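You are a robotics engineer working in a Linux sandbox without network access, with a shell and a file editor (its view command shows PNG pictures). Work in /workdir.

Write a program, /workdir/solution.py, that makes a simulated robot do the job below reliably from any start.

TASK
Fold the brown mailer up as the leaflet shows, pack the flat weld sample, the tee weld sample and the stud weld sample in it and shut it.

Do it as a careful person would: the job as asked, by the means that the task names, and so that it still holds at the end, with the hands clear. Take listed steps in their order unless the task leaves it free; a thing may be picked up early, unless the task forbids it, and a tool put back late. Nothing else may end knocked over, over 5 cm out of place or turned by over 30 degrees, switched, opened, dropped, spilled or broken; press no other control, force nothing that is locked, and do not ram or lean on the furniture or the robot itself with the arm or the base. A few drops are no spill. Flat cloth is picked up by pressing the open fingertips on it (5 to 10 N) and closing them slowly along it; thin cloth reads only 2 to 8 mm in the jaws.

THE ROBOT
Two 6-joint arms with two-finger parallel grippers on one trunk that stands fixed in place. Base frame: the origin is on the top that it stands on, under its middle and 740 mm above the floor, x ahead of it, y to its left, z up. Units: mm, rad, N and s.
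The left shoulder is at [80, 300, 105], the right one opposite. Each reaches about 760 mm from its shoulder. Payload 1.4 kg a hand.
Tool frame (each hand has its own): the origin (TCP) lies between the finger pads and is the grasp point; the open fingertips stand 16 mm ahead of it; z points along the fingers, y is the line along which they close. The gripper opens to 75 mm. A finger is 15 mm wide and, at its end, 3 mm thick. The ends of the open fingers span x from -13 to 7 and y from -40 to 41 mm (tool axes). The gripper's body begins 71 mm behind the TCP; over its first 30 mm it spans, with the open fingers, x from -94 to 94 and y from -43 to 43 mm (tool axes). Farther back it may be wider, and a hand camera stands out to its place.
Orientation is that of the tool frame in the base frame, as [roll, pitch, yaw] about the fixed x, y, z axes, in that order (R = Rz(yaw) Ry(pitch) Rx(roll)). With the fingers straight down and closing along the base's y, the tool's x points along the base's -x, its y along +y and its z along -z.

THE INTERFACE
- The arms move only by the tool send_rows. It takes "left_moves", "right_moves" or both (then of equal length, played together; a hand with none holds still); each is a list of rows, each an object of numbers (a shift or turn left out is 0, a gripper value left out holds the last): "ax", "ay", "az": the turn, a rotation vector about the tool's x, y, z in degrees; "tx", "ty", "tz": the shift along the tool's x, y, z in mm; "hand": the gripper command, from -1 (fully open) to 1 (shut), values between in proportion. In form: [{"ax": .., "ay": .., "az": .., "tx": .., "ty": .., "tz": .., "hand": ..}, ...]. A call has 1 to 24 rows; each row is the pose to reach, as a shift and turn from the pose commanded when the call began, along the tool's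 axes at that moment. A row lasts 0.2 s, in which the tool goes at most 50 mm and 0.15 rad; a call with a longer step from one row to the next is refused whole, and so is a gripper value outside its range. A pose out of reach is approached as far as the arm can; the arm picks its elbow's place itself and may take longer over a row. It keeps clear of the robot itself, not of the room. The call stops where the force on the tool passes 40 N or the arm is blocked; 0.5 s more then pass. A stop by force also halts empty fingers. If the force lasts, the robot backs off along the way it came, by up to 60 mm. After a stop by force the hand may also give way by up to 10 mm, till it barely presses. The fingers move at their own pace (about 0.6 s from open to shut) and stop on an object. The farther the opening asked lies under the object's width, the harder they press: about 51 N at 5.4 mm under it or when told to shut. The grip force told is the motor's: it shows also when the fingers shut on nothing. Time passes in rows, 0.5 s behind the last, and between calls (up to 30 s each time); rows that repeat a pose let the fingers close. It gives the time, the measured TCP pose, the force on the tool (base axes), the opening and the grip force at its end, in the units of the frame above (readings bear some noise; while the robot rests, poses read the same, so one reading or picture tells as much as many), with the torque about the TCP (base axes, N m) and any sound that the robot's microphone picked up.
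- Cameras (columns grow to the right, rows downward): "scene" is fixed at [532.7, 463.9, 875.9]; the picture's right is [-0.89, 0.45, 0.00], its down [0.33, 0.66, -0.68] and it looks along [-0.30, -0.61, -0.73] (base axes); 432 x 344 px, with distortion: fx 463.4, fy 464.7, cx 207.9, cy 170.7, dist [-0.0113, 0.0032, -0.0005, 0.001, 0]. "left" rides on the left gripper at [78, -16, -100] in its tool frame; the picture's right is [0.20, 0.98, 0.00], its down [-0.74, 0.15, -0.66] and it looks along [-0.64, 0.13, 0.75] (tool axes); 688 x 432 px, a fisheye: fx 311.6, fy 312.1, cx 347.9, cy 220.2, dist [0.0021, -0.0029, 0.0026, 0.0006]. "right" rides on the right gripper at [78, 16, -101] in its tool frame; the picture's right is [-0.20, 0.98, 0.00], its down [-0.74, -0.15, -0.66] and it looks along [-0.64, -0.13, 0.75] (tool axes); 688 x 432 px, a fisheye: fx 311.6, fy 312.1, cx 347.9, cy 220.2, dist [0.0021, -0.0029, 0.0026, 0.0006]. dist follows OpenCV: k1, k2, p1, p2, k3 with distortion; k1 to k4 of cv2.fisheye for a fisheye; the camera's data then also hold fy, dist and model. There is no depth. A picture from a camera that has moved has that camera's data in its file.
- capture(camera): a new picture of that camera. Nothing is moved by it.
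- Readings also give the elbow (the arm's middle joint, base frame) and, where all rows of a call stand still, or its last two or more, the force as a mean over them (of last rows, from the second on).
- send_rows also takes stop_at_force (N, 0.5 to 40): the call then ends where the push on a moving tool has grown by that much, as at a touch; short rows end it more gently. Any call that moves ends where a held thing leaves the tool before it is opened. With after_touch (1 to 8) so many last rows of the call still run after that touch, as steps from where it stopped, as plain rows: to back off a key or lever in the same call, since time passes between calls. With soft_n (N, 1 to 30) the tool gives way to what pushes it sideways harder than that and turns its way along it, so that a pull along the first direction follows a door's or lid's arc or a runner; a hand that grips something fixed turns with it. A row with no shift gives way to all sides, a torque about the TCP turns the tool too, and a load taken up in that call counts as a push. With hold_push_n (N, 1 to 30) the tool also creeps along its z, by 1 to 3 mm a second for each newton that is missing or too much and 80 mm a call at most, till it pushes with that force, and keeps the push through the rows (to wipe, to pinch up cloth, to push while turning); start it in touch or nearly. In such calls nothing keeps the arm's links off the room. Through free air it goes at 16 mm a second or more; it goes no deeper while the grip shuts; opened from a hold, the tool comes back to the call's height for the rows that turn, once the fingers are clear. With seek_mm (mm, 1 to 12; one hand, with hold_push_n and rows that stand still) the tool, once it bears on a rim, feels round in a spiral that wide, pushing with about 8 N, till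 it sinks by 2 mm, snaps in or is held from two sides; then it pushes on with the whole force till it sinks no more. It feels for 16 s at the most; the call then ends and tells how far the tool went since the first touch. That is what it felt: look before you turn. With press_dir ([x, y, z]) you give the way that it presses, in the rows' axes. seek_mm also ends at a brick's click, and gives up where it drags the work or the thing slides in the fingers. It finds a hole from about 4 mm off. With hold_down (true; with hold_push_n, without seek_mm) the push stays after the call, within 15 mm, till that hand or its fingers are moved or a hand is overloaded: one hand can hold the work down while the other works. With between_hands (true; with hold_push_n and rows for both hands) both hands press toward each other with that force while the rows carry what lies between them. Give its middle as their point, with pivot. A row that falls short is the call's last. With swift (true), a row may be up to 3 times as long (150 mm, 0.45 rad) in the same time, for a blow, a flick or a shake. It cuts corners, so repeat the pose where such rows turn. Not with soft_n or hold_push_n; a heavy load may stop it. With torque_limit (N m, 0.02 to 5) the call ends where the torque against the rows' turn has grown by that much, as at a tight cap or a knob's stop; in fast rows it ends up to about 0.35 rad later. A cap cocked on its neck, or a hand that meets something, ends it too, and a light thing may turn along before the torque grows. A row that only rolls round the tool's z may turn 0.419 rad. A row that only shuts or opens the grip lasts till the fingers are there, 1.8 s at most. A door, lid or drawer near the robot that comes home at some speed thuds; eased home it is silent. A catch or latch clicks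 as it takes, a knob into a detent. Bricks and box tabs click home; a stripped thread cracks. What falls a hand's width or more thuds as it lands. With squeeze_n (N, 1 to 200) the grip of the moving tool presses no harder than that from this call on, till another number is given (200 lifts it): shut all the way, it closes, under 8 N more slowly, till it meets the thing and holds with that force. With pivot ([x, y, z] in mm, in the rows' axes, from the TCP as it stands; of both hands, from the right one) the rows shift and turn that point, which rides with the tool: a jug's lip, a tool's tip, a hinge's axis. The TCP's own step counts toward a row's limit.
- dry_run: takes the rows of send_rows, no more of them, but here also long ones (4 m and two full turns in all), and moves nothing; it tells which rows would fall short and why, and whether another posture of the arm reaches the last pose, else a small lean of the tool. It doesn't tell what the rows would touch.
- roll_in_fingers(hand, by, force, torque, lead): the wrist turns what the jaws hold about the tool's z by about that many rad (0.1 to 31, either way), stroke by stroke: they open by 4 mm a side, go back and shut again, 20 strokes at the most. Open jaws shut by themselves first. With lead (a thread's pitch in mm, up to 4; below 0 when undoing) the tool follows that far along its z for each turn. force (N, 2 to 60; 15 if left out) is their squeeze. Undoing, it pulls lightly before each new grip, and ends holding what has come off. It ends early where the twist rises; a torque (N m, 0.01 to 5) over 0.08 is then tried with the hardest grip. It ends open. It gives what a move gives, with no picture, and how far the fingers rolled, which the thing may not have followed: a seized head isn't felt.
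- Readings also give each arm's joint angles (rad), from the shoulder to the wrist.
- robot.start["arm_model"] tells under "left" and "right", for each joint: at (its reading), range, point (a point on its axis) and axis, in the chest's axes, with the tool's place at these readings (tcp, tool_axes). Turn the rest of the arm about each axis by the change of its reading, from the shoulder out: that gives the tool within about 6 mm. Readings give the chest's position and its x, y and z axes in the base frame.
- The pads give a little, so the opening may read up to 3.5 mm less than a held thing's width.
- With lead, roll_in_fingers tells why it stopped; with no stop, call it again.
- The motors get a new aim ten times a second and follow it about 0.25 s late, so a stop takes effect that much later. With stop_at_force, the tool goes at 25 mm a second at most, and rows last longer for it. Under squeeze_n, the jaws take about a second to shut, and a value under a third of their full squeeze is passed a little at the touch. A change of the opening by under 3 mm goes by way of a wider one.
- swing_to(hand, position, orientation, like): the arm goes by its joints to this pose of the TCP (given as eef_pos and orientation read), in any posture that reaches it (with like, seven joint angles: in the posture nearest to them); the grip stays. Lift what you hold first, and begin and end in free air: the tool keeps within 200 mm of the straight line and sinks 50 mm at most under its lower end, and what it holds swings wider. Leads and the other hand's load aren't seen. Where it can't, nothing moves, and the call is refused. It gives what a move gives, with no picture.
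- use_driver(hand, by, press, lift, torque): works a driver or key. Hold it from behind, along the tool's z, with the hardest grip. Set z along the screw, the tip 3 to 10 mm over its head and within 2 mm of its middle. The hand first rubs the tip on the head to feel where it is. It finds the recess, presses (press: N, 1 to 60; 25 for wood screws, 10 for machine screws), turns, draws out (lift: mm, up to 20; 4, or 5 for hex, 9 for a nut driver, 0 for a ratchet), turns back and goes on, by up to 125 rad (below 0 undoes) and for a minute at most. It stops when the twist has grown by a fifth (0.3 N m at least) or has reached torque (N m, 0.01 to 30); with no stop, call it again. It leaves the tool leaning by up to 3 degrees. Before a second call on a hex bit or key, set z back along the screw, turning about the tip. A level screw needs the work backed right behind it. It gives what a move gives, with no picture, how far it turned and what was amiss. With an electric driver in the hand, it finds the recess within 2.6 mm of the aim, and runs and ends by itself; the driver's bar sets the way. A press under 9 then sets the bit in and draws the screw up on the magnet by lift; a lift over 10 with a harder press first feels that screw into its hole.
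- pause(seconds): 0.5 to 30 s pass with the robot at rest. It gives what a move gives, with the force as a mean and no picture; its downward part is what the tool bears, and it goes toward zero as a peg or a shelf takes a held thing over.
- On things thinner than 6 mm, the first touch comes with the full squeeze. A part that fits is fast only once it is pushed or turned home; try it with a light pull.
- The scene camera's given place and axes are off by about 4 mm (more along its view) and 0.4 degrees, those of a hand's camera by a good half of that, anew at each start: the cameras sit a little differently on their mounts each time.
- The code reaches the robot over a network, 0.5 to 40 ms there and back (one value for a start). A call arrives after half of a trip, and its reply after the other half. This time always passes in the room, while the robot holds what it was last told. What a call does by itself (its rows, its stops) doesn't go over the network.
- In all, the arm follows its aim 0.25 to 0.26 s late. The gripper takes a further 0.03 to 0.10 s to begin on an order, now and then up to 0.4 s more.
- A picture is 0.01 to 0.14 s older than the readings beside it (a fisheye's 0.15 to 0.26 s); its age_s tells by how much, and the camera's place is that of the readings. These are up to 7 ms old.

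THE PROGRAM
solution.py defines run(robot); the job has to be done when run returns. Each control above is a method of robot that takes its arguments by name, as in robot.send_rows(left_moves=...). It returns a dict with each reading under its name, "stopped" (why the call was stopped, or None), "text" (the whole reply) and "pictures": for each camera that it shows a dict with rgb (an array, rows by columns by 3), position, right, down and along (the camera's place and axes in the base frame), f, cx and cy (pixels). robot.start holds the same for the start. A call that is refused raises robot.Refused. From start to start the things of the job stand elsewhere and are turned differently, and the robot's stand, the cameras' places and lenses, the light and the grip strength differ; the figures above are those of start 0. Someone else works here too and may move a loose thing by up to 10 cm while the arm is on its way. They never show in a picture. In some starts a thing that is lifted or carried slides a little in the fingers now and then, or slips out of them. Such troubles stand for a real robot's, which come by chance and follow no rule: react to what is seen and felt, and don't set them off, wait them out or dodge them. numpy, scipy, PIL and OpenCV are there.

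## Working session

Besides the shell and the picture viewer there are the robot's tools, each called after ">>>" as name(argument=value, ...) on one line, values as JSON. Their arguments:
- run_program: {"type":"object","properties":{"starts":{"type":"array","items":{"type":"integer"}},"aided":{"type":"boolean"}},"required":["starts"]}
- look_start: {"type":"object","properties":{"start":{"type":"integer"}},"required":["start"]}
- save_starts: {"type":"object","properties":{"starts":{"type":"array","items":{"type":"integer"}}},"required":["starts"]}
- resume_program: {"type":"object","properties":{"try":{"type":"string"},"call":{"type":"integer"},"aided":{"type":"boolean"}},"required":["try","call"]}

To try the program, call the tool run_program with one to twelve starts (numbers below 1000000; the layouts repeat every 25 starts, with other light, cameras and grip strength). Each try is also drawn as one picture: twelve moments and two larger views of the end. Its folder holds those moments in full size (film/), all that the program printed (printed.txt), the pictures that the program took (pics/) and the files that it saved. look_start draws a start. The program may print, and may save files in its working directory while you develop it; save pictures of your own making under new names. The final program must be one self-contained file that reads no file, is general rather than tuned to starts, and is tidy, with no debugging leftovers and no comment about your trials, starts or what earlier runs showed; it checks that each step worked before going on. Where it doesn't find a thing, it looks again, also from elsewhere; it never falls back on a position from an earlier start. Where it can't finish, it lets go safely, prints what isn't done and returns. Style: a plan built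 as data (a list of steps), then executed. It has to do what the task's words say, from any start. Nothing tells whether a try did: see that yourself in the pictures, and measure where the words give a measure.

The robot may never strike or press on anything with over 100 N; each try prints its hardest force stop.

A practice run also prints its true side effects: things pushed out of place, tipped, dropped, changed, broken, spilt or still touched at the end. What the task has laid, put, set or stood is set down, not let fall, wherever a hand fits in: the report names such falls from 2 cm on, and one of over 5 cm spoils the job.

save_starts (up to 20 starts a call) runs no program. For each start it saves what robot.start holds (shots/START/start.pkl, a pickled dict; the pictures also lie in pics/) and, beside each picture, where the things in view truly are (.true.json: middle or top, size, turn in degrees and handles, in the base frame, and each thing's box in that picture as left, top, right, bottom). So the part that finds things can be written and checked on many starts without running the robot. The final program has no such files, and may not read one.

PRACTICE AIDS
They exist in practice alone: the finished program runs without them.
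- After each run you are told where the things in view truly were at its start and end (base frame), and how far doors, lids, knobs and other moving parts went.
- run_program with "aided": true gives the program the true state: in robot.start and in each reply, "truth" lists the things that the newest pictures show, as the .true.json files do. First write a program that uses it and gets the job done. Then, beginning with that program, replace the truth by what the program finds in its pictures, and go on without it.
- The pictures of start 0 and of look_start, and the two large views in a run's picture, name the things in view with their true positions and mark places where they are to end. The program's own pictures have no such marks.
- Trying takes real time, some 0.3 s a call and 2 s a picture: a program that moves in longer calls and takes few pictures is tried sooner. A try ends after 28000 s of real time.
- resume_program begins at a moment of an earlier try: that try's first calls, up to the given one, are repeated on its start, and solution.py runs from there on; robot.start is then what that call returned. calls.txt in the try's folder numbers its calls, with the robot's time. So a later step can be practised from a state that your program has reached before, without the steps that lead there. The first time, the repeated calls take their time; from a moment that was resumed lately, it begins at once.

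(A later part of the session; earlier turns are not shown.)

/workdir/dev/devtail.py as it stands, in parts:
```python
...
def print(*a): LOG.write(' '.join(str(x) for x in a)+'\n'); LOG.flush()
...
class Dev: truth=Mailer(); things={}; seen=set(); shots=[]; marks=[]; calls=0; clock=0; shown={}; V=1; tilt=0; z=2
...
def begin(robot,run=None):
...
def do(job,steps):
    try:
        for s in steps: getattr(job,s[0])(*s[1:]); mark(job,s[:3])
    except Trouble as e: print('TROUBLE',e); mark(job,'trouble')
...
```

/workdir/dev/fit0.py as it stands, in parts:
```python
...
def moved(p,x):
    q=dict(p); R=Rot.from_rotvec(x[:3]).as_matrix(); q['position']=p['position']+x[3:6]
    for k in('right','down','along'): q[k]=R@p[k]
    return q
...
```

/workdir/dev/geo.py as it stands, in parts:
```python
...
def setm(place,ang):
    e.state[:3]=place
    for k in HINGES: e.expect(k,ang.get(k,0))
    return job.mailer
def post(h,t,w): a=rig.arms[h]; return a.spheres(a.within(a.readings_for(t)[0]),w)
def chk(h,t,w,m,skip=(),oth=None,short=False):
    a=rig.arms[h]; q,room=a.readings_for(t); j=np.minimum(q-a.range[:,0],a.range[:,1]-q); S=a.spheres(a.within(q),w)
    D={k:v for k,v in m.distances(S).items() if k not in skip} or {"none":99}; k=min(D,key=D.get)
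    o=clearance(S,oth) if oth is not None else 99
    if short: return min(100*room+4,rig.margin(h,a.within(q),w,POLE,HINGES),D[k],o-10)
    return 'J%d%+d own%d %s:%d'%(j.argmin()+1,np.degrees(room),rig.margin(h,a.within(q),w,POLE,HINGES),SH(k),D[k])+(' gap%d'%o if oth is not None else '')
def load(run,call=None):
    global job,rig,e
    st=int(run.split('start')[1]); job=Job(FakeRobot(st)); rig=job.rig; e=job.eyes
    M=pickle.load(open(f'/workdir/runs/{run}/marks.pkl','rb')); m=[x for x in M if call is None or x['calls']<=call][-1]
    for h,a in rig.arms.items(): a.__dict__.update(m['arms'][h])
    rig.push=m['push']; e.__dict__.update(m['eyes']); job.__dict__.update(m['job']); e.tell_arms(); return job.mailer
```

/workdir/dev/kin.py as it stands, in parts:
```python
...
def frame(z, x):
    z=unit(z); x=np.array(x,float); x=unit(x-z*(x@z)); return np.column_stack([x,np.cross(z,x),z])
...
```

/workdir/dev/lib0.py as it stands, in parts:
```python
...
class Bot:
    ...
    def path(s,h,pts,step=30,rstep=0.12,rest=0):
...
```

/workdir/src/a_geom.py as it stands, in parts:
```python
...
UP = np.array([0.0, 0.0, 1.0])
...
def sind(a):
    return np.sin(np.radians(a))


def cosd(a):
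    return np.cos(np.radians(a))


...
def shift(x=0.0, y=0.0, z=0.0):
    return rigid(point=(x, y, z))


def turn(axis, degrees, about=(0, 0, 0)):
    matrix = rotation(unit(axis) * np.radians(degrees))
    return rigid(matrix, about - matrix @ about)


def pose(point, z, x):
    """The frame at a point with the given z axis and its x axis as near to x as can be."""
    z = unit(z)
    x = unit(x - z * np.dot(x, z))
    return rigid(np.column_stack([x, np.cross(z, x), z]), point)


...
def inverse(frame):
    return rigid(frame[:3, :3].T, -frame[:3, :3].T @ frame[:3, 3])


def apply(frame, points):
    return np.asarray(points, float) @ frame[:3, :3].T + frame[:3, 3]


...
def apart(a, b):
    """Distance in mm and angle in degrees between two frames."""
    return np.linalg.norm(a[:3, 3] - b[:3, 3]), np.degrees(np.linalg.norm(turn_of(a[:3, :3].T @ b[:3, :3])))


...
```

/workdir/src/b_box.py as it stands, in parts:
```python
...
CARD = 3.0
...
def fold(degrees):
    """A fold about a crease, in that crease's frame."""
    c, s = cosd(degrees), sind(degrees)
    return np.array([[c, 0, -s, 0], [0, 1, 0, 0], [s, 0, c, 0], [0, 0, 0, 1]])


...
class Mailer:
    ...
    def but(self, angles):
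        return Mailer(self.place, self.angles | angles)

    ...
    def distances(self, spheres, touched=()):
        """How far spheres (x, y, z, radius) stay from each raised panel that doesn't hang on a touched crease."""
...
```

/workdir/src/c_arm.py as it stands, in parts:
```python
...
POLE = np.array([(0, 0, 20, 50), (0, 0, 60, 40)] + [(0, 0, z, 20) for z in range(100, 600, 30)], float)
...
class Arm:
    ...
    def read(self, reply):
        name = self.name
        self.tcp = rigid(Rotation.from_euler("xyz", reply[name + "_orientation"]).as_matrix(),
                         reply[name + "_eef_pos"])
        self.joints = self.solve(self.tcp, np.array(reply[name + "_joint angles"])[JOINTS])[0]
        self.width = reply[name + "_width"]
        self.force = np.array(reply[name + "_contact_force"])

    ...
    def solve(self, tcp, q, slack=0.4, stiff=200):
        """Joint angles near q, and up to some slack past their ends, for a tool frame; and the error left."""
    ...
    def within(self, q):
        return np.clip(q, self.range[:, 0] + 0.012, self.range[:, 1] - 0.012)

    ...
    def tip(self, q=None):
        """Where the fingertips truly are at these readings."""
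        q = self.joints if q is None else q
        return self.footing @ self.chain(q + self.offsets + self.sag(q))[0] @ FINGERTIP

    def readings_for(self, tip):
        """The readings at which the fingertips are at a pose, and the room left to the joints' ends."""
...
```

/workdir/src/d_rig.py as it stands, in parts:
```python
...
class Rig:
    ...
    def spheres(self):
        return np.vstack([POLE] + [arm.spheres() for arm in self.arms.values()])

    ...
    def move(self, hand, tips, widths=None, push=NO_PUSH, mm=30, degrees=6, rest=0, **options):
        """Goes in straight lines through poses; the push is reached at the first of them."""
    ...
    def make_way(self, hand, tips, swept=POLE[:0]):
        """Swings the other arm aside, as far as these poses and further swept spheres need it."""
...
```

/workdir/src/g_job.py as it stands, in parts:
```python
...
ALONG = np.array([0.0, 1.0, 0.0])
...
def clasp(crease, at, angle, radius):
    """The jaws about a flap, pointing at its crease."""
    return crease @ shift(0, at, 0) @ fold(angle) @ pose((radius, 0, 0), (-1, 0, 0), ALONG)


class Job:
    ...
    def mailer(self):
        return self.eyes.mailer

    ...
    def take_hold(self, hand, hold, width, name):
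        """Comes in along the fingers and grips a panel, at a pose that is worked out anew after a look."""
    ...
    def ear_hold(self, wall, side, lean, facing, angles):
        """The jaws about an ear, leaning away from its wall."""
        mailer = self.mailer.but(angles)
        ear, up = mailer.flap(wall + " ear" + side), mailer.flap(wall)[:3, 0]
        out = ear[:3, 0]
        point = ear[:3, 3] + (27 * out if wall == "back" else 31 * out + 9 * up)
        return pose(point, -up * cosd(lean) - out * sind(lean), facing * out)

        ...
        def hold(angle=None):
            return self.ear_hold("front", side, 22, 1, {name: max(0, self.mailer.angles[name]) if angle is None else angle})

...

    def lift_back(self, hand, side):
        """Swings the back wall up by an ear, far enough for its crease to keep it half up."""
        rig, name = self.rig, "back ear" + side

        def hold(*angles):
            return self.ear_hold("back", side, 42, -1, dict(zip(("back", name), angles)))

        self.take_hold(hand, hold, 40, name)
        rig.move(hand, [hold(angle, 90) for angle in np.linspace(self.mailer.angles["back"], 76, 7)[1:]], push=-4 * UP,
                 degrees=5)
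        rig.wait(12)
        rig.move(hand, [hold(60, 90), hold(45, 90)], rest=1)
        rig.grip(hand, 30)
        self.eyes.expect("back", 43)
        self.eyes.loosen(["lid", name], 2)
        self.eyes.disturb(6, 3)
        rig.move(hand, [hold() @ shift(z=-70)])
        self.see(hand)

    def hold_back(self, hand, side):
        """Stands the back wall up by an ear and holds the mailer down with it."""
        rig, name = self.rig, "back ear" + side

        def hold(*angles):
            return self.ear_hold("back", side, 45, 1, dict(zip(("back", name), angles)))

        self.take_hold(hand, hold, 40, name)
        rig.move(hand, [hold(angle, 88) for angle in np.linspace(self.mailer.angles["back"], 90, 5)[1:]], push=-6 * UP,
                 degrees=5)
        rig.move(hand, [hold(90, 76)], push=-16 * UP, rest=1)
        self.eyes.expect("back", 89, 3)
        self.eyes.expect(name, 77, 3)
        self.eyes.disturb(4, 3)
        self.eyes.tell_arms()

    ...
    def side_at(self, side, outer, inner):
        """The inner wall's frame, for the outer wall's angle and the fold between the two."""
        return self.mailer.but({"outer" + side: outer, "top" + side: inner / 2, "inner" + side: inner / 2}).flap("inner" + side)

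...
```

```bash
cd /workdir; cat > /tmp/g1.py <<'E'
exec(open('/workdir/dev/geo.py').read())
m=load('036_start15',365)
job=globals()['job']
for back in (0,20,40,60,76):
  for lid in (0,-35):
    t=job.ear_hold('back','-',42,-1,{'back':back,'back ear-':90})
    a=rig.arms['right']; q,room=a.readings_for(t); S=a.spheres(a.within(q),2)
    mm=m.but({'back':back,'lid':lid,'back ear-':90})
    D=mm.distances(S); DP=mm.distances(POLE)
    print(back,lid,round(np.degrees(room)),{k:round(v) for k,v in D.items() if k in('lid','tuck','wing-','back')},{k:round(v) for k,v in DP.items() if k in('lid','tuck','wing-')}, np.round(apply(mm.moved['tuck'],[(70,260,0),(-70,260,0)])).tolist())
S=apply(inverse(m.frame),S[:,:3]); print(np.round(S[:5]),np.round(S[-15:]))
E
python3 /tmp/g1.py; cat runs/036_start15/calls.txt | tail -45 | head -22 | cut -c1-200
```

```text
0 0 24 {} {} [[5.0, 1.0, -0.0], [34.0, -136.0, -0.0]]
0 -35 24 {} {} [[32.0, 7.0, -84.0], [61.0, -130.0, -84.0]]
20 0 29 {'back': 24, 'lid': 32, 'tuck': 30, 'wing-': 34} {'lid': 21, 'tuck': -21, 'wing-': 106} [[17.0, 3.0, 71.0], [46.0, -134.0, 71.0]]
20 -35 29 {'back': 24, 'lid': 35, 'wing-': 38} {'lid': 13, 'wing-': 101} [[14.0, 3.0, -17.0], [43.0, -134.0, -17.0]]
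40 0 29 {'back': 23, 'lid': 32, 'tuck': 30, 'wing-': 34} {'lid': 60, 'tuck': 30, 'wing-': 126} [[52.0, 11.0, 134.0], [81.0, -126.0, 134.0]]
40 -35 29 {'back': 23, 'lid': 34, 'tuck': 92, 'wing-': 37} {'lid': 22, 'tuck': -24, 'wing-': 100} [[20.0, 4.0, 52.0], [49.0, -133.0, 52.0]]
60 0 19 {'back': 23, 'lid': 32, 'tuck': 30, 'wing-': 34} {'lid': 112, 'tuck': 85, 'wing-': 144} [[106.0, 22.0, 181.0], [135.0, -115.0, 181.0]]
60 -35 19 {'back': 23, 'lid': 33, 'tuck': 92, 'wing-': 35} {'lid': 58, 'tuck': 25, 'wing-': 123} [[48.0, 10.0, 115.0], [77.0, -127.0, 115.0]]
76 0 4 {'back': 22, 'lid': 31, 'tuck': 30, 'wing-': 33} {'lid': 151, 'tuck': 141, 'wing-': 187} [[158.0, 33.0, 203.0], [187.0, -104.0, 203.0]]
76 -35 4 {'back': 22, 'lid': 31, 'tuck': 92, 'wing-': 34} {'lid': 99, 'tuck': 62, 'wing-': 130} [[85.0, 18.0, 156.0], [114.0, -119.0, 156.0]]
[[-85. -94. 106.]
 [-81. -22. 162.]
 [-77.   3. 170.]
 [-73.  25. 176.]
 [-69.  48. 183.]] [[ -66. -138.  154.]
 [ -57. -160.  142.]
 [ -72. -122.  246.]
 [ -70. -128.  201.]
 [-166.  100.  320.]
 [-147.   56.  305.]
 [-128.   11.  290.]
 [-110.  -33.  275.]
 [ -91.  -78.  260.]
 [-178.  128.  277.]
 [-190.  157.  234.]
 [-202.  185.  191.]
 [-215.  213.  148.]
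 [-227.  241.  105.]
 [-235.  259.   40.]]
352 633.7 s capture
353 635.3 s send_rows
354 639.1 s send_rows
355 639.8 s send_rows
356 640.7 s send_rows
357 642.8 s send_rows
358 644.1 s send_rows
359 645.1 s send_rows
360 646.0 s send_rows
361 649.0 s send_rows
362 651.6 s send_rows
363 652.3 s send_rows
364 653.3 s pause
365 653.3 s capture
366 654.6 s send_rows
367 655.5 s send_rows
368 656.8 s send_rows
369 658.0 s send_rows
370 662.1 s send_rows
371 674.6 s pause
372 676.5 s send_rows
373 677.6 s send_rows
```

```bash
cd /workdir
cat > /tmp/g2.py <<'E'
exec(open('/workdir/dev/geo.py').read())
import itertools
base={'front':88,'front ear+':90,'front ear-':90,'back ear+':88,'back ear-':88,'inner+':40,'inner-':40}
def worker(side,pitch=27):
    sg=int(side+'1'); at=-10*sg; m=job.mailer; name='inner'+side
    flip=turn(UP,180*(side=='+'))@turn(ALONG,-pitch)
    crease=m.but({name:0}).crease(name)@shift(y=at)
    out=[(crease@pose((32,0,16),-UP,ALONG)@flip,52),(crease@pose((0,0,36),-UP,ALONG)@flip,3)]
    grip=clasp(np.eye(4),at,0,36)@flip
    out+=[(job.side_at(side,a,90-0.92*a)@grip,3) for a in (50,86)]
    floor=m.crease('outer'+side)
    def over(outer,inner,tilt,width):
        finger=apply(job.side_at(side,outer,inner),(34,-6*sg,-CARD/2)); frame=floor@fold(-tilt)
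        return pose(finger+frame[:3,0]*width/2,-frame[:3,2],-m.frame[:3,1])@turn(ALONG,-pitch),width
    out+=[over(48,40,45,52),over(89,90,45,54),over(90,140,20,33),over(90,180,0,10)]
    return out
res=[]
for x,y,yaw in itertools.product((230,260,285),(-60,-20,20,60),(205,215,225,235,245)):
  for lean in (45,):
    m=setm((x,y,yaw),base); rig.mailer=m
    H=[]
    for b,ea in ((0,88),(30,88),(60,88),(90,76)):
        t=job.ear_hold('back','+',lean,1,{'back':b,'back ear+':ea})
        H.append(chk('right',t,3,m.but({'back':b}),skip=('back ear+','back','lid','wing+','front ear+'),short=True))
    oth=post('right',t,3)
    m=setm((x,y,yaw),base|{'back':90})
    W=[chk('left',t,w,m,skip=('inner-','front ear-','back ear-','back'),oth=oth,short=True) for t,w in worker('-')]
    res.append((min(H+W),x,y,yaw,lean,np.round(H),np.round(W)))
for r in sorted(res,key=lambda r:-r[0])[:14]: print(round(r[0]),*r[1:])
E
time python3 /tmp/g2.py
```

```text
8 230 -20 245 45 [ 9. 19. 18. 21.] [15. 16. 16. 12. 49. 17.  8.  8.]
8 260 -60 235 45 [13. 19. 18. 21.] [15. 16. 16. 12. 49. 17.  8.  8.]
8 285 -60 225 45 [22. 19. 19. 21.] [15. 17. 16. 12. 49. 17.  8.  8.]
8 230 -20 235 45 [25. 19. 19. 21.] [15. 16. 16. 12. 49. 17.  8.  8.]
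8 285 60 225 45 [30. 20. 19. 18.] [15. 16. 16. 12. 29. 17.  9.  8.]
8 260 -60 225 45 [27. 19. 18. 21.] [15. 16. 16. 12. 49. 17.  8.  8.]
8 285 -20 235 45 [10. 20. 19. 21.] [15. 16. 16. 12. 49. 17.  8.  8.]
8 260 -20 235 45 [17. 19. 19. 21.] [15. 16. 16. 12. 49. 17.  8.  8.]
8 285 -20 225 45 [28. 19. 19. 21.] [15. 16. 16. 12. 50. 17.  8.  8.]
8 285 20 225 45 [30. 19. 19. 21.] [15. 16. 16. 12. 42. 17.  9.  8.]
8 260 -20 225 45 [29. 19. 19. 17.] [15. 16. 16. 12. 50. 17.  8.  8.]
8 260 60 225 45 [29. 19. 19.  9.] [15. 16. 16. 12. 34. 17.  9.  8.]
8 285 20 235 45 [14. 20. 19. 21.] [15. 16. 16. 12. 50. 17.  8.  8.]
8 260 20 225 45 [29. 19. 19. 13.] [15. 16. 16. 12. 48. 17.  8.  8.]
real	0m3.521s
user	0m2.844s
sys	0m0.136s
```

```bash
cd /workdir; sed -i '/^res=\[\]/,$d' /tmp/g2.py; cp /tmp/g2.py dev/geo2.py; cat > /tmp/g3.py <<'E'
exec(open('/workdir/dev/geo2.py').read())
for P in ((260,-20,230),):
    m=setm(P,base); rig.mailer=m
    for b,ea in ((0,88),(30,88),(60,88),(90,76)):
        t=job.ear_hold('back','+',45,1,{'back':b,'back ear+':ea})
        print(b,chk('right',t,3,m.but({'back':b}),skip=('back ear+','front ear+')))
    oth=post('right',t,3)
    m=setm(P,base|{'back':90})
    for t,w in worker('-'): print(chk('left',t,w,m,skip=('inner-',),oth=oth))
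done={'back':90,'outer-':90,'top-':90,'inner-':90}
for P in ((260,-20,230),(260,0,250),(260,0,270),(260,20,290),(260,20,310)):
    m=setm(P,base|done); rig.mailer=m; out=np.array([-1.,0,0])
    t=m.frame @ pose(36 * out + (0, -51.6, 42), -UP * cosd(46) - out * sind(46), out)
    print(P,'hold',chk('left',t,3,m,skip=('front',)))
    oth=post('left',t,3)
    print('  ',[chk('right',t,w,m,skip=('inner+','front ear+','back ear+'),oth=oth) for t,w in worker('+')])
E
python3 /tmp/g3.py; grep -n "629\.\|628\." runs/036_start15/calls.txt; grep -n "60[23]\." runs/036_start7/calls.txt
```

```text
0 J4+12 own29 inner+:69
30 J4+25 own63 wing+:17
60 J4+28 own63 wing+:16
90 J6+16 own47 wing+:10
J3+28 own63 wing-:14 gap155
J3+28 own63 wing-:16 gap132
J4+28 own63 tuck:15 gap90
J4+28 own63 tuck:12 gap51
J5+28 own63 wing-:49 gap175
J5+28 own63 fe-:0 gap101
J3+28 own63 fe-:1 gap84
J3+28 own63 fe-:1 gap73
(260, -20, 230) hold J6+22 own62 top-:10
   ['J6-1 own16 wing+:16 gap112', 'J6+3 own35 wing+:16 gap83', 'J4+3 own53 tuck:16 gap74', 'J4-1 own63 tuck:14 gap44', 'J6-165 own-4 wing+:55 gap177', 'J6+0 own50 wing+:17 gap87', 'J6+5 own60 lid:8 gap69', 'J6+10 own63 wing+:8 gap14']
(260, 0, 250) hold J5+28 own61 top-:10
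   ['J3+28 own23 wing+:15 gap109', 'J4+28 own63 wing+:16 gap86', 'J4+15 own63 tuck:16 gap84', 'J4+9 own63 tuck:12 gap51', 'J3+13 own17 wing+:48 gap168', 'J3+15 own62 wing+:16 gap87', 'J3+28 own63 lid:8 gap82', 'J4+28 own63 wing+:8 gap23']
(260, 0, 270) hold J3+28 own61 inner-:11
   ['J3+28 own48 wing+:14 gap149', 'J3+28 own63 wing+:16 gap120', 'J4+28 own63 tuck:16 gap77', 'J4+23 own63 tuck:12 gap30', 'J3+20 own42 wing+:48 gap169', 'J3+18 own63 wing+:16 gap87', 'J3+28 own63 lid:8 gap85', 'J4+28 own63 wing+:8 gap40']
(260, 20, 290) hold J3+26 own61 top-:11
   ['J3+28 own63 wing+:14 gap158', 'J3+28 own63 wing+:16 gap136', 'J4+28 own63 tuck:15 gap100', 'J4+28 own63 tuck:12 gap58', 'J3+28 own63 wing+:49 gap168', 'J3+28 own63 wing+:16 gap87', 'J3+28 own63 lid:8 gap85', 'J3+28 own63 wing+:8 gap69']
(260, 20, 310) hold J3+28 own61 inner-:11
   ['J3+28 own63 wing+:14 gap158', 'J3+28 own63 wing+:16 gap136', 'J4+28 own63 tuck:15 gap100', 'J4+28 own63 tuck:12 gap59', 'J5+28 own63 wing+:49 gap169', 'J5+28 own63 wing+:16 gap88', 'J3+28 own63 lid:8 gap86', 'J3+28 own63 wing+:8 gap69']
347:347 628.6 s send_rows
348:348 629.4 s send_rows
311:311 602.6 s send_rows
312:312 603.4 s send_rows
```

```bash
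cd /workdir; cat dev/ed.py dev/mk2 dev/fake2; python3 - <<'E'
exec(open('/workdir/dev/ed.py').read())
import re
s=open('/workdir/src/g_job.py').read()
a=s.index('    def lift_back'); b=s.index('    def hold_back')
open('/workdir/dev/lift_back.txt','w').write(s[a:b])
s=s[:a]+s[b:]
s=s.replace('''        self.take_hold(hand, hold, 40, name)
        rig.move(hand, [hold(angle, 88) for angle in np.linspace(self.mailer.angles["back"], 90, 5)[1:]], push=-6 * UP,
                 degrees=5)''','''        rig.make_way(hand, [hold(angle, 88) for angle in (0, 45, 90)])
        self.take_hold(hand, hold, 40, name)
        rig.move(hand, [hold(angle, 88) for angle in np.linspace(self.mailer.angles["back"], 90, 8)[1:]], push=-6 * UP,
                 degrees=5)''')
open('/workdir/src/g_job.py','w').write(s)
E
cat > /tmp/e1.py <<'E'
def run(robot):
    job=begin(robot,'036_start15'); Dev.V=2
    S=[('drag',(255,-20,230)),('hold_back','right','+'),('hoist','left','-'),('roll_in','left','-'),('unpin','right'),
      ('drag',(260,20,295)),('hold_front','left','-'),('hoist','right','+'),('roll_in','right','+'),('unpin','left')]
    do(job,S)
E
dev/mk2 < /tmp/e1.py; dev/fake2 15 036_start15 347 2>&1 | tail -40
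```

```text
def sub(f,a,b):
    f='/workdir/src/'+f; s=open(f).read(); assert s.count(a)==1,(f,a,s.count(a)); open(f,'w').write(s.replace(a,b))
def cut(f,a,b,new):
    f='/workdir/src/'+f; s=open(f).read(); i=s.index(a); j=s.index(b,i) if b else len(s); open(f,'w').write(s[:i]+new+s[j:])
#!/bin/bash
# mk2 [cheat] < experiment : solution.py = src + dev tail + experiment
cd /workdir; cat src/[a-y]_*.py dev/devtail.py $([ -n "$1" ] && echo dev/cheat.py) - > solution.py; python3 -m py_compile solution.py
#!/usr/bin/env python3
# fake2 start [run call]: offline pass of solution.py with a perfect robot and blind eyes; prints margins per step
import sys,os,pickle,json,glob,numpy as np
os.makedirs('/tmp/fake',exist_ok=True); os.chdir('/tmp/fake')
G={'__name__':'x'}; exec(compile(open('/workdir/solution.py').read(),'solution.py','exec'),G); globals().update({k:v for k,v in G.items() if k not in('print','__name__')})
n=int(sys.argv[1]); st=pickle.load(open(f'/workdir/shots/{n%25}/start.pkl','rb')); T={}
for f in glob.glob(f'/workdir/shots/{n%25}/pics/*.true.json'):
    t=json.load(open(f)); T.update({x['name']:x for x in (t if isinstance(t,list) else t['things'])})
st['truth']=list(T.values())
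class R:
    Refused=Exception
    def __init__(s):
        s.start=st; s.a={h:Arm(st,h) for h in HANDS}; s.clock=0; s.pics=0; s.reset()
        if len(sys.argv)>2:
            m=[m for m in pickle.load(open(glob.glob(f'/workdir/runs/{sys.argv[2]}*/marks.pkl')[0],'rb')) if m['calls']==int(sys.argv[3])][-1]
            for h in HANDS: s.a[h].__dict__.update(m['arms'][h])
            s.clock=m['clock']; s.start=dict(st,**s.reply()); s.start.pop('truth')
    def reset(s): s.w=dict(gap=999,pole=999,table=999,short=0)
    def reply(s):
        r=dict(clock=s.clock,stopped=None,text='')
        for h,a in s.a.items():
            q=np.zeros(7); q[JOINTS]=a.joints; t=a.chain(a.joints)[0]
            r.update({h+'_eef_pos':t[:3,3],h+'_orientation':Rotation.from_matrix(t[:3,:3]).as_euler('xyz'),h+'_joint angles':q,h+'_width':a.width,h+'_contact_force':np.zeros(3),h+'_wrist_torque':np.zeros(3),h+'_finger_force':0})
        return r
    def send_rows(s,left_moves=None,right_moves=None,**o):
        M={h:m for h,m in(('left',left_moves),('right',right_moves)) if m}; c0={h:s.a[h].commanded for h in M}
        for i in range(len(list(M.values())[0])):
            for h in M:
                a=s.a[h]; m=M[h][i]; t=c0[h]@rigid(rotation(np.radians([m['ax'],m['ay'],m['az']])),[m['tx'],m['ty'],m['tz']]); d=apart(a.commanded,t); assert d[0]<=50 and d[1]<8.59,d
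                a.commanded=t; q=a.solve(t,a.joints)[0]; a.joints=np.clip(q,a.range[:,0],a.range[:,1]); s.w['short']=max(s.w['short'],np.degrees(abs(q-a.joints).max()))
                if 'hand' in m: a.width=max(MINW[0],37.5*(1-m['hand']))+(9 if 14==o.get('squeeze_n') else 0)
                a.offsets=JOB[0].rig.arms[h].offsets; S=a.spheres(); s.w['pole']=min(s.w['pole'],clearance(S,POLE)); Z=S[:-2][S[:-2,3]>7]; s.w['table']=min(s.w['table'],(Z[:,2]-Z[:,3]).min())
            s.w['gap']=min(s.w['gap'],clearance(s.a['left'].spheres(),s.a['right'].spheres())); s.clock+=.2
        s.clock+=.5; return s.reply()
    def pause(s,seconds): s.clock+=seconds; return s.reply()
    def capture(s,camera): s.pics+=1; return dict(pictures=st['pictures'])
MINW=[2.5]
def withw(name,w):
    f=getattr(Job,name,None)
    def g(*a):
        MINW[0]=w; r=f(*a); MINW[0]=2.5; return r
    if f: setattr(Job,name,g)
withw('clamp',9)
JOB=[]; _init=Job.__init__
def init(s,r): _init(s,r); JOB.append(s)
Job.__init__=init; r=R()
def look(s,cam,*a,**k): r.pics+=1; Dev.truth=s.mailer; return True
def locate(s,*a): s.state[:3]=Dev.truth.place; return True
Eyes.look=look; Eyes.locate=locate; Eyes.fit=lambda *a:True
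_prise=Job.prise
Job.prise=lambda *a:_prise(*a)*0+(20 if a[4]<4 else 36)
if len(sys.argv)==2: Eyes.see_fingers=lambda *a:None
def mark(job,label): print(Dev.calls,label,'t=%.0f pics=%d'%(r.clock,r.pics),{k:round(v) for k,v in r.w.items()}); r.reset()
G['mark']=mark; G['print']=lambda *a:print(*a) if str(a[0]).startswith(('TROU','#')) else None
G['FAKE']=1; G['run'](r)
367 ('drag', (255, -20, 230)) t=658 pics=2 {'gap': 95, 'pole': 98, 'table': 72, 'short': 0}
374 ('hold_back', 'right', '+') t=671 pics=3 {'gap': 146, 'pole': 29, 'table': 21, 'short': 0}
385 ('hoist', 'left', '-') t=691 pics=5 {'gap': 51, 'pole': 184, 'table': 43, 'short': 0}
395 ('roll_in', 'left', '-') t=708 pics=6 {'gap': 46, 'pole': 179, 'table': 46, 'short': 0}
399 ('unpin', 'right') t=712 pics=6 {'gap': 46, 'pole': 19, 'table': 44, 'short': 0}
409 ('drag', (260, 20, 295)) t=728 pics=7 {'gap': 82, 'pole': 21, 'table': 72, 'short': 0}
418 ('hold_front', 'left', '-') t=746 pics=8 {'gap': 161, 'pole': 106, 'table': 34, 'short': 0}
429 ('hoist', 'right', '+') t=765 pics=10 {'gap': 78, 'pole': 151, 'table': 45, 'short': 0}
439 ('roll_in', 'right', '+') t=782 pics=11 {'gap': 83, 'pole': 146, 'table': 46, 'short': 0}
443 ('unpin', 'left') t=785 pics=11 {'gap': 62, 'pole': 108, 'table': 43, 'short': 0}
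```

```bash
cd /workdir; sed -i 's/(255,-20,230)/(268,-20,232)/' /tmp/e1.py; dev/mk2 < /tmp/e1.py; dev/fake2 15 036_start15 347 2>&1 | tail -10 | head -6
```

```text
367 ('drag', (268, -20, 232)) t=658 pics=2 {'gap': 95, 'pole': 109, 'table': 72, 'short': 0}
374 ('hold_back', 'right', '+') t=671 pics=3 {'gap': 147, 'pole': 42, 'table': 21, 'short': 0}
385 ('hoist', 'left', '-') t=691 pics=5 {'gap': 44, 'pole': 188, 'table': 43, 'short': 0}
395 ('roll_in', 'left', '-') t=708 pics=6 {'gap': 41, 'pole': 185, 'table': 46, 'short': 0}
399 ('unpin', 'right') t=712 pics=6 {'gap': 41, 'pole': 31, 'table': 44, 'short': 0}
409 ('drag', (260, 20, 295)) t=728 pics=7 {'gap': 78, 'pole': 30, 'table': 72, 'short': 0}
```

>>> resume_program(try="036_start15", call=348, aided=true)

```text
start 15: the program crashed; ended at 629 s after 0 calls; force stops 0; side effects: none; picture: runs/037_start15/film.png
truly, at the start (base frame, mm): brown mailer middle [292.0, 229.0, 2.0], turned 105.0 degrees; flat weld sample middle [313.0, 585.0, 9.0], turned 17.0 degrees; brown mailer inside top [288.0, 228.0, 3.0], turned 105.0 degrees; tee weld sample middle [203.0, 625.0, 9.0], turned -74.0 degrees; stud weld sample middle [-4.0, 506.0, 11.0], turned -16.0 degrees; brown mailer front wall middle [371.0, 251.0, 2.0], turned to 0.0 degrees (shut 90.0, open 0.0); brown mailer right front ear middle [342.0, 354.0, 2.0], turned to -0.0 degrees (shut 90.0, open 0.0); brown mailer right outer wall middle [261.0, 344.0, 2.0], turned to -0.0 degrees (shut 90.0, open 0.0); brown mailer left front ear middle [398.0, 147.0, 2.0], turned to -0.0 degrees (shut 90.0, open 0.0); brown mailer right wall top middle [252.0, 377.0, 2.0], turned to -0.0 degrees (shut 90.0, open 0.0); brown mailer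 right inner wall middle [243.0, 408.0, 2.0], turned to -0.0 degrees (shut 90.0, open 0.0); brown mailer left outer wall middle [324.0, 114.0, 2.0], turned to -0.0 degrees (shut 90.0, open 0.0); brown mailer back wall middle [213.0, 207.0, 2.0], turned to -0.0 degrees (shut 90.0, open 0.0); brown mailer right back ear middle [186.0, 312.0, 2.0], turned to 0.0 degrees (shut 90.0, open 0.0); brown mailer left wall top middle [333.0, 82.0, 2.0], turned to -0.0 degrees (shut 90.0, open 0.0); brown mailer left back ear middle [243.0, 104.0, 2.0], turned to 0.0 degrees (shut 90.0, open 0.0)
truly, at the end (base frame, mm): brown mailer middle [276.0, -6.0, 2.0], turned 90.0 degrees; flat weld sample middle [313.0, 585.0, 9.0], turned 17.0 degrees; brown mailer inside top [272.0, -6.0, 3.0], turned 90.0 degrees; tee weld sample middle [203.0, 625.0, 9.0], turned -74.0 degrees; stud weld sample middle [-4.0, 506.0, 11.0], turned -16.0 degrees; brown mailer right inner wall middle [275.0, 174.0, 20.0], turned to 38.2 degrees (shut 90.0, open 0.0); brown mailer right front ear middle [306.0, 79.0, 32.0], turned to 91.1 degrees (shut 90.0, open 0.0); brown mailer right outer wall middle [276.0, 113.0, 2.0], turned to -0.0 degrees (shut 90.0, open 0.0); brown mailer right wall top middle [275.0, 147.0, 2.0], turned to 0.8 degrees (shut 90.0, open 0.0); brown mailer right back ear middle [195.0, 79.0, 24.0], turned to 89.5 degrees (shut 90.0, open 0.0); brown mailer left front ear middle [308.0, -90.0, 32.0], turned to 91.6 degrees (shut 90.0, open 0.0); brown mailer front wall middle [330.0, -5.0, 32.0], turned to 87.0 degrees (shut 90.0, open 0.0); brown mailer left outer wall middle [277.0, -125.0, 2.0], turned to 0.0 degrees (shut 90.0, open 0.0); brown mailer left back ear middle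 [197.0, -91.0, 24.0], turned to 89.3 degrees (shut 90.0, open 0.0); brown mailer left inner wall middle [278.0, -186.0, 19.0], turned to 35.9 degrees (shut 90.0, open 0.0); brown mailer left wall top middle [278.0, -158.0, 2.0], turned to 0.7 degrees (shut 90.0, open 0.0)
truly, parts that move: brown mailer front wall turns from 90 (shut) to 0 (open) degrees: 0 at the start, 0 to 147.8 on the way, 87 at the end; brown mailer right front ear turns from 90 (shut) to 0 (open) degrees: -0 at the start, -27.1 to 152.3 on the way, 91.1 at the end; brown mailer right outer wall turns from 90 (shut) to 0 (open) degrees: -0 at the start, -0.2 to 2.7 on the way, -0 at the end; brown mailer left front ear turns from 90 (shut) to 0 (open) degrees: -0 at the start, -27.1 to 153.1 on the way, 91.6 at the end; brown mailer right wall top turns from 90 (shut) to 0 (open) degrees: -0 at the start, -1.8 to 0.8 on the way, 0.8 at the end; brown mailer right inner wall turns from 90 (shut) to 0 (open) degrees: -0 at the start, -0.1 to 71.4 on the way, 38.2 at the end; brown mailer left outer wall turns from 90 (shut) to 0 (open) degrees: -0 at the start, -0.2 to 0.3 on the way, 0 at the end; brown mailer back wall turns from 90 (shut) to 0 (open) degrees: -0 at the start, -0.2 to 3.4 on the way, 0 at the end
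Traceback (most recent call last):
  File "solution.py", line 1440, in run
    job=begin(robot,'036_start15'); Dev.V=2
  File "solution.py", line 1408, in begin
    m=[m for m in pickle.load(open(f'/workdir/runs/{run}/marks.pkl','rb')) if abs(m['clock']-robot.start['clock'])<.3][-1]
      ~~~~~~~~~~~~~~~~~~~~~~~~~~~~~~~~~~~~~~~~~~~~~~~~~~~~~~~~~~~~~~~~~~~~~~~~~~~~~~~~~~~~~~~~~~~~~~~~~~~~~~~~~~~~~~~~^^^^
IndexError: list index out of range
```

```bash
cd /workdir; python3 - <<'E'
import pickle,sys
sys.path.insert(0,'/workdir')
M=pickle.load(open('/workdir/runs/036_start15/marks.pkl','rb'))
print([(m['calls'],m['clock'],m['label']) for m in M if 600<m['clock']<650])
E
sed -n 344,350p runs/036_start15/calls.txt; cat runs/037_start15/calls.txt | tail -3
```

```text
[(345, 625.7, None), (345, 625.7, ('fold_ear', 'right', '-')), (347, 628.6, ('unpin', 'left')), (352, 633.7, None), (359, 645.1, ('drag', (275, -15, 103), 15))]
344 625.7 s pause
345 625.7 s capture
346 627.4 s send_rows
347 628.6 s send_rows
348 629.4 s send_rows
349 631.3 s send_rows
350 632.7 s send_rows
346 627.4 s send_rows
347 628.6 s send_rows
348 629.4 s send_rows
```

```bash
cd /workdir; python3 - <<'E'
s=open('dev/devtail.py').read()
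s=s.replace("if abs(m['clock']-robot.start['clock'])<.3][-1]","if m['clock']<robot.start['clock']+.3][-1]")
s+='''
def replay(job,step,n=1):
    """the first n calls of a step were already made in the resumed try"""
    rig=job.rig; real=rig.robot; left=[n]
    class Stub:
        def send_rows(s,**k):
            if not left[0]: raise StopIteration
            left[0]-=1; return real.start
    rig.robot=Stub()
    try: getattr(job,step[0])(*step[1:])
    except StopIteration: pass
    rig.robot=real
    for a in rig.arms.values(): a.goal=a.tip(a.solve(a.commanded,a.joints)[0]); print('# sync',np.round(apart(a.commanded,a.tcp),1))
'''
open('dev/devtail.py','w').write(s)
E
sed -i "s/Dev.V=2/Dev.V=2; replay(job,('drag',(275,-15,103),15))/" /tmp/e1.py; dev/mk2 < /tmp/e1.py
```

```text
(no output)
```

>>> resume_program(try="036_start15", call=348, aided=true)

```text
start 15: the program ran to its end; ended at 751 s after 72 calls; force stops 0; side effects: none; picture: runs/038_start15/film.png
truly, at the start (base frame, mm): brown mailer middle [292.0, 229.0, 2.0], turned 105.0 degrees; flat weld sample middle [313.0, 585.0, 9.0], turned 17.0 degrees; brown mailer inside top [288.0, 228.0, 3.0], turned 105.0 degrees; tee weld sample middle [203.0, 625.0, 9.0], turned -74.0 degrees; stud weld sample middle [-4.0, 506.0, 11.0], turned -16.0 degrees; brown mailer front wall middle [371.0, 251.0, 2.0], turned to 0.0 degrees (shut 90.0, open 0.0); brown mailer right front ear middle [342.0, 354.0, 2.0], turned to -0.0 degrees (shut 90.0, open 0.0); brown mailer right outer wall middle [261.0, 344.0, 2.0], turned to -0.0 degrees (shut 90.0, open 0.0); brown mailer left front ear middle [398.0, 147.0, 2.0], turned to -0.0 degrees (shut 90.0, open 0.0); brown mailer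 right wall top middle [252.0, 377.0, 2.0], turned to -0.0 degrees (shut 90.0, open 0.0); brown mailer right inner wall middle [243.0, 408.0, 2.0], turned to -0.0 degrees (shut 90.0, open 0.0); brown mailer left outer wall middle [324.0, 114.0, 2.0], turned to -0.0 degrees (shut 90.0, open 0.0); brown mailer back wall middle [213.0, 207.0, 2.0], turned to -0.0 degrees (shut 90.0, open 0.0); brown mailer right back ear middle [186.0, 312.0, 2.0], turned to 0.0 degrees (shut 90.0, open 0.0); brown mailer left wall top middle [333.0, 82.0, 2.0], turned to -0.0 degrees (shut 90.0, open 0.0); brown mailer left back ear middle [243.0, 104.0, 2.0], turned to 0.0 degrees (shut 90.0, open 0.0)
truly, at the end (base frame, mm): brown mailer middle [258.0, -12.0, 2.0], turned -127.0 degrees; brown mailer inside top [262.0, -14.0, 3.0], turned -127.0 degrees; tee weld sample middle [203.0, 625.0, 9.0], turned -74.0 degrees; stud weld sample middle [-4.0, 506.0, 11.0], turned -16.0 degrees; brown mailer front wall middle [216.0, 19.0, 32.0], turned to 88.2 degrees (shut 90.0, open 0.0); brown mailer right front ear middle [184.0, -62.0, 31.0], turned to 90.9 degrees (shut 90.0, open 0.0); brown mailer left inner wall middle [317.0, 68.0, 66.0], turned to 75.0 degrees (shut 90.0, open 0.0); brown mailer left front ear middle [285.0, 74.0, 31.0], turned to 88.9 degrees (shut 90.0, open 0.0); brown mailer right back ear middle [251.0, -117.0, 38.0], turned to 80.0 degrees (shut 90.0, open 0.0); brown mailer back wall middle [318.0, -56.0, 23.0], turned to 43.8 degrees (shut 90.0, open 0.0); brown mailer left wall top middle [334.0, 90.0, 53.0], turned to 33.0 degrees (shut 90.0, open 0.0); brown mailer left outer wall middle [322.0, 74.0, 26.0], turned to 51.5 degrees (shut 90.0, open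 0.0); brown mailer left back ear middle [355.0, 23.0, 38.0], turned to 88.9 degrees (shut 90.0, open 0.0); brown mailer right outer wall middle [188.0, -108.0, 2.0], turned to 0.6 degrees (shut 90.0, open 0.0); brown mailer lid middle [364.0, -90.0, 78.0], turned to -0.0 degrees (shut 90.0, open 0.0); brown mailer right wall top middle [167.0, -135.0, 2.0], turned to 0.7 degrees (shut 90.0, open 0.0)
truly, parts that move: brown mailer front wall turns from 90 (shut) to 0 (open) degrees: 0 at the start, 0 to 89.8 on the way, 88.2 at the end; brown mailer right front ear turns from 90 (shut) to 0 (open) degrees: -0 at the start, -0 to 91.1 on the way, 90.9 at the end; brown mailer right outer wall turns from 90 (shut) to 0 (open) degrees: -0 at the start, -0 to 1.6 on the way, 0.6 at the end; brown mailer left front ear turns from 90 (shut) to 0 (open) degrees: -0 at the start, -0 to 91.6 on the way, 88.9 at the end; brown mailer right wall top turns from 90 (shut) to 0 (open) degrees: -0 at the start, -0 to 0.8 on the way, 0.7 at the end; brown mailer right inner wall turns from 90 (shut) to 0 (open) degrees: -0 at the start, -0 to 38.2 on the way, 38.2 at the end; brown mailer left outer wall turns from 90 (shut) to 0 (open) degrees: -0 at the start, -1 to 90.5 on the way, 51.5 at the end; brown mailer back wall turns from 90 (shut) to 0 (open) degrees: -0 at the start, -0 to 89 on the way, 43.8 at the end
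```

```bash
cd /workdir; dev/s 130
```

```text
--- 038_start15
 [('arm_model', {'left': {'at': [0.00367, 0.42813, 0.0, 1.35019, 1.35577, 1.56312, 0.01466], 'range': [[-2.58309, 3.01942], [-1.53589, 2.05949], [0.0,
348 r -82,-22,130 e 5,-4,2 F 0,0,-3 w24.1 
# sync [1. 0.4]
# sync [6.5 1.8]
349 r -318,-53,140 e 0,0,0 F -1,-5,2 w24.1 
350 l 27,-51,90 e -10,-2,-2 F 4,3,-1 w60.4 
352 look l 317/393 d -1,2,0 top+:-2/1 inner+:42/38 back ear-:87/89 
353 l 27,-54,40 e -1,1,2 F 1,1,2 w42.2 
354 l 26,-53,40 e -1,0,-1 F 2,1,1 w3.0 front=89 
355 l 26,-50,40 e -2,-1,0 F -6,-4,4 w3.0 
356 l 26,-50,40 e -2,-1,0 F 7,5,0 w2.3 
357 l 25,-54,40 e 0,1,0 F -6,3,3 w2.3 M270,-15,160 
358 l 25,-54,40 e 0,1,-1 F 4,-2,-2 w50.5 
359 l 25,-54,90 e -3,3,-3 F -1,0,-2 w50.5 
360 l 25,-54,130 e -3,2,-2 F 5,-1,-2 w50.5 
361 l 60,-338,140 e 0,5,-1 F -5,-2,3 w50.5 
362 r 27,-52,90 e -2,-3,4 F 2,8,-2 w60.1 
364 look r 376/448 d -1,0,0 top+:-2/1 inner+:42/38 back ear-:87/89 
365 r 26,-53,40 e -1,1,5 F 0,0,2 w41.9 
366 r 27,-52,40 e -1,0,4 F 0,1,2 w3.0 
367 r 27,-51,40 e -1,-2,4 F -2,-7,5 w3.0 
368 r 27,-51,40 e -1,-2,4 F -2,-8,4 w2.6 
369 r 28,-54,40 e -3,0,4 F -8,0,4 w2.6 M271,-21,-130 
370 r 28,-54,40 e -2,1,3 F 4,1,-2 w49.5 
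371 r 28,-54,90 e -9,0,-1 F -1,-1,-2 w49.5 
== 371 ('drag', (268, -20, 232)) t=668
372 r 86,125,90 e 0,2,0 F 1,-2,1 w39.6 
373 r 86,125,71 e -4,1,2 F 3,-5,0 w39.6 
375 look r 336/394 d -2,0,0 top+:-2/1 inner+:41/38 back ear-:87/89 
376 r 87,103,51 e 1,-2,2 F -4,5,-2 w39.6 
377 r 87,103,51 e 0,-1,1 F 0,1,-2 w39.6 
378 r 86,80,28 e 0,0,1 F -3,4,-2 w39.6 
379 r 86,80,28 e -1,0,0 F 0,2,0 w2.0 
380 r 89,32,32 e -4,-7,0 F 4,1,9 w2.0 M262,-12,-128 back=88 
381 r 95,32,32 e -4,-8,-1 F 1,-5,19 w2.0 be+=79 
== 381 ('hold_back', 'right', '+') t=683
382 l -184,7,90 e 0,-6,-2 F 0,0,2 w74.9 
383 l -184,7,83 e 0,-4,-1 F 1,1,3 w74.9 
385 look l 250/313 d -2,1,-1 top+:-2/1 inner+:41/38 
386 l -189,-9,15 e 0,-3,-3 F 1,1,3 w57.1 
387 l -189,-12,15 e 1,-1,-2 F 1,2,6 w40.3 
388 l -155,-13,38 e -8,3,2 F -4,-2,2 w9.9 M264,-12,-129 top-=5 inner-=74 
389 l -155,-14,38 e -1,4,2 F 0,-1,3 w2.0 inner-=84 
390 l -87,-16,106 e 3,4,2 F -3,-5,-1 w2.0 outer-=89 top-=-3 inner-=12 
392 l -124,-10,95 e -2,0,0 F 0,4,4 w2.0 M262,-13,-128 outer-=52 top-=2 inner-=42 
393 l -123,-11,95 e 0,-1,-2 F 0,-1,-2 w50.5 outer-=49 inner-=35 
394 l -120,-34,139 e 0,6,0 F -1,0,-3 w50.5 
396 look l 321/391 d -2,1,0 top+:-2/1 inner+:41/38 top-:17/1 inner-:19/35 
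== 396 ('hoist', 'left', '-') t=712
397 l -179,-7,99 e -1,-4,-3 F -4,5,0 w52.5 
398 l -179,-7,69 e 1,-2,1 F 1,0,3 w52.5 
399 l -70,-6,51 e -1,0,0 F -4,1,1 w52.1 outer-=90 top-=11 inner-=86 
400 l -71,-5,40 e -1,2,0 F -1,-2,1 w38.9 inner-=118 
401 l -76,-6,33 e 0,2,-1 F -2,-1,-1 w25.1 inner-=141 
402 l -86,-6,29 e 1,2,0 F -1,-5,0 w8.6 top-=57 inner-=122 
403 l -86,-6,29 e 1,2,0 F 0,-2,0 w8.6 
405 l -86,-6,29 e 2,2,0 F 1,2,1 w30.4 fe-=89 top-=48 inner-=114 
406 l -87,-36,92 e 1,5,-4 F 0,0,-3 w30.4 outer-=52 top-=33 inner-=75 
408 look l 274/355 d -2,2,0 top+:-2/1 inner+:41/38 outer-:94/52 top-:85/33 inner-:85/75 
== 408 ('roll_in', 'left', '-') t=737
409 r 93,31,32 e -3,-4,0 F 0,-1,-1 w2.0 
410 r 93,34,32 e -4,-3,1 F -1,-1,0 w30.0 M258,-12,-127 back=44 
411 r 100,-4,71 e -12,-2,1 F 3,3,-1 w30.0 
412 r 100,-4,90 e -5,0,1 F -1,0,-2 w30.0 
== 412 ('unpin', 'right') t=742
413 l -87,-33,130 e 2,5,-2 F -1,1,-2 w30.4 
414 l -311,-145,140 e -2,5,-2 F 4,-4,-4 w30.4 
415 r 25,-50,90 e -2,2,4 F 7,1,-3 w60.1 
417 look r FAILED 153/349 d 1,0,0 back:88/44 top+:-2/1 outer-:94/52 top-:85/33 inner-:85/75 
418 r 24,-50,140 e -10,-1,3 F 6,1,-2 w60.1 
420 look r FAILED 168/354 d 1,0,0 back:88/44 outer-:94/52 top-:85/33 inner-:85/75 
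TROUBLE the mailer isn't where it was
== 420 trouble t=751
```

```bash
cd /workdir; grep -lE "top[+-]?=|wall top|rt=|lt=" runs/0[12]*/log.txt runs/03*/log.txt 2>/dev/null | head -30; grep -hE "top[+-]=" runs/03[3-6]*/log.txt | sed 's/  */ /g' | cut -c1-140 | head -20; sed -n '/inner+., 32/q;p' runs/036_start15/log.txt | tail -32 | sed 's/  */ /g' | cut -c1-140; ls runs/038_start15/pics
```

```text
runs/030_start20/log.txt
runs/030_start7/log.txt
runs/034_start15/log.txt
runs/034_start19/log.txt
runs/034_start7/log.txt
runs/035_start15/log.txt
runs/036_start7/log.txt
runs/038_start15/log.txt
106 l 186,-17,18 e -5,-9,-6 F 8,0,27 w39.3 M251,-4,81 front=80 fe+=-13 top+=-4 inner+=3 
109 l 198,-11,39 e -2,-3,-7 F 0,-2,-2 w74.9 top+=-1 inner+=8 
94 l 178,-12,20 e -2,-15,-7 F 4,-4,32 w39.2 M222,6,72 front=50 fe+=-10 top+=-4 inner+=5 fe-=-6 
97 l 193,-13,45 e -4,-4,-10 F 0,-1,-1 w74.9 M216,1,72 front=63 outer+=0 top+=-1 inner+=10 fe-=-10 
110 l 191,-33,31 e -8,-4,-12 F 5,1,8 w40.6 M245,11,78 front=60 outer+=1 top+=-4 inner+=5 
112 l 194,-16,45 e -3,-4,-9 F -1,-3,-1 w74.5 M233,9,74 front=56 fe+=-15 outer+=0 top+=-1 inner+=13 fe-=-9 
121 wait top+=-2
123 r 176,37,30 e -3,4,-7 F -10,2,22 w73.9 M275,3,90 top+=1 inner+=26 
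134 r 183,44,4 e 4,-1,1 F 0,1,7 w44.9 M273,8,91 top+=-1 
154 r 175,35,21 e -3,6,0 F -7,4,12 w50.8 top+=1 
155 r 182,36,30 e 0,4,0 F -5,2,7 w74.6 M280,7,90 top+=-2 inner+=31 
167 r 172,36,10 e -5,12,-4 F 4,3,15 w33.3 M269,4,86 top+=2 inner+=58 
112 l 177,34,30 e 2,-1,1 F -5,-2,15 w73.9 M275,-1,88 top+=-2 inner+=25 
121 l 174,34,15 e 2,1,-1 F 3,0,29 w50.7 M272,0,87 top+=-0 inner+=55 
53 l 29,-69,23 e -2,3,-5 F 0,0,24 w56.4 front=55 
56 l 29,-76,30 e -2,-1,1 F -2,2,10 w74.2 front=29 
57 l 28,-77,45 e -3,0,0 F -1,0,-3 w74.9 M281,227,104 
60 look l 272/304 d -1,2,0 
64 l 28,-72,1 e -1,0,0 F 0,-1,23 w55.4 M285,228,103 front=34 
65 l 28,-62,15 e -1,6,-5 F 4,-4,16 w35.6 front=84 
66 l 28,-64,15 e -2,4,-2 F 3,0,3 w36.3 M283,227,103 
67 l 28,-74,19 e 0,-2,1 F 1,2,7 w74.2 M281,227,103 front=42 
71 look l 319/348 d -1,3,0 
74 l 27,-53,40 e 0,0,1 F 0,-4,2 w2.6 M278,227,102 front=89 
76 l 29,-16,20 e -1,-3,9 F 1,4,11 w3.3 M280,226,100 t3z5 front=145 back=3 fe+=-13 fe-=-13 
77 wait t3z4 front=148 fe+=-27 fe-=-27
78 l 33,-31,40 e -1,-16,3 F -2,1,5 w2.6 M300,226,102 t3z6 front=95 back=0 be+=2 fe+=-13 outer+=3 fe-=-13 
79 l 29,-39,40 e 0,-2,0 F 2,3,-1 w49.8 M292,228,102 front=88 outer+=1 
83 look l 312/361 d -1,3,0 
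== 83 ('raise_flap', 'front', 55) t=144
== 83 ('raise_flap', 'front', 80) t=144
86 look l 334/372 d -1,2,0 
91 l 28,-48,40 e 0,0,0 F 6,4,-2 w2.3 M273,-2,89 
97 look l 206/231 d 0,3,0 
102 l 184,32,1 e 5,6,-2 F 1,2,28 w56.8 M273,5,89 
103 l 178,32,13 e 4,2,-1 F 5,-1,26 w56.1 M270,4,88 inner+=23 
104 l 175,30,18 e 3,0,-1 F 4,-1,26 w55.8 M268,3,88 inner+=37 
105 l 171,33,23 e 2,0,-2 F 6,0,24 w55.1 inner+=49 
108 l 177,33,30 e 3,0,0 F -3,-2,9 w74.2 inner+=25 
109 l 180,32,45 e -2,0,-6 F -1,0,-4 w74.9 M267,0,87 
112 look l 173/194 d 1,2,0 
116 l 183,32,1 e 4,5,-2 F 2,-1,24 w53.1 M268,5,87 inner+=22 
117 l 176,32,14 e 2,1,-1 F 5,-1,27 w52.5 M265,4,86 inner+=49 
118 l 170,32,22 e 0,0,-2 F 4,1,27 w51.8 inner+=71 
121 l 178,32,30 e 2,0,0 F -1,1,8 w74.2 inner+=40 
125 look l 203/228 d 1,3,0 
401_left.json
401_left.png
413_right.json
413_right.png
425_right.json
425_right.png
435_left.json
435_left.png
447_left.json
447_left.png
459_left.json
459_left.png
469_right.json
469_right.png
472_right.json
472_right.png
```

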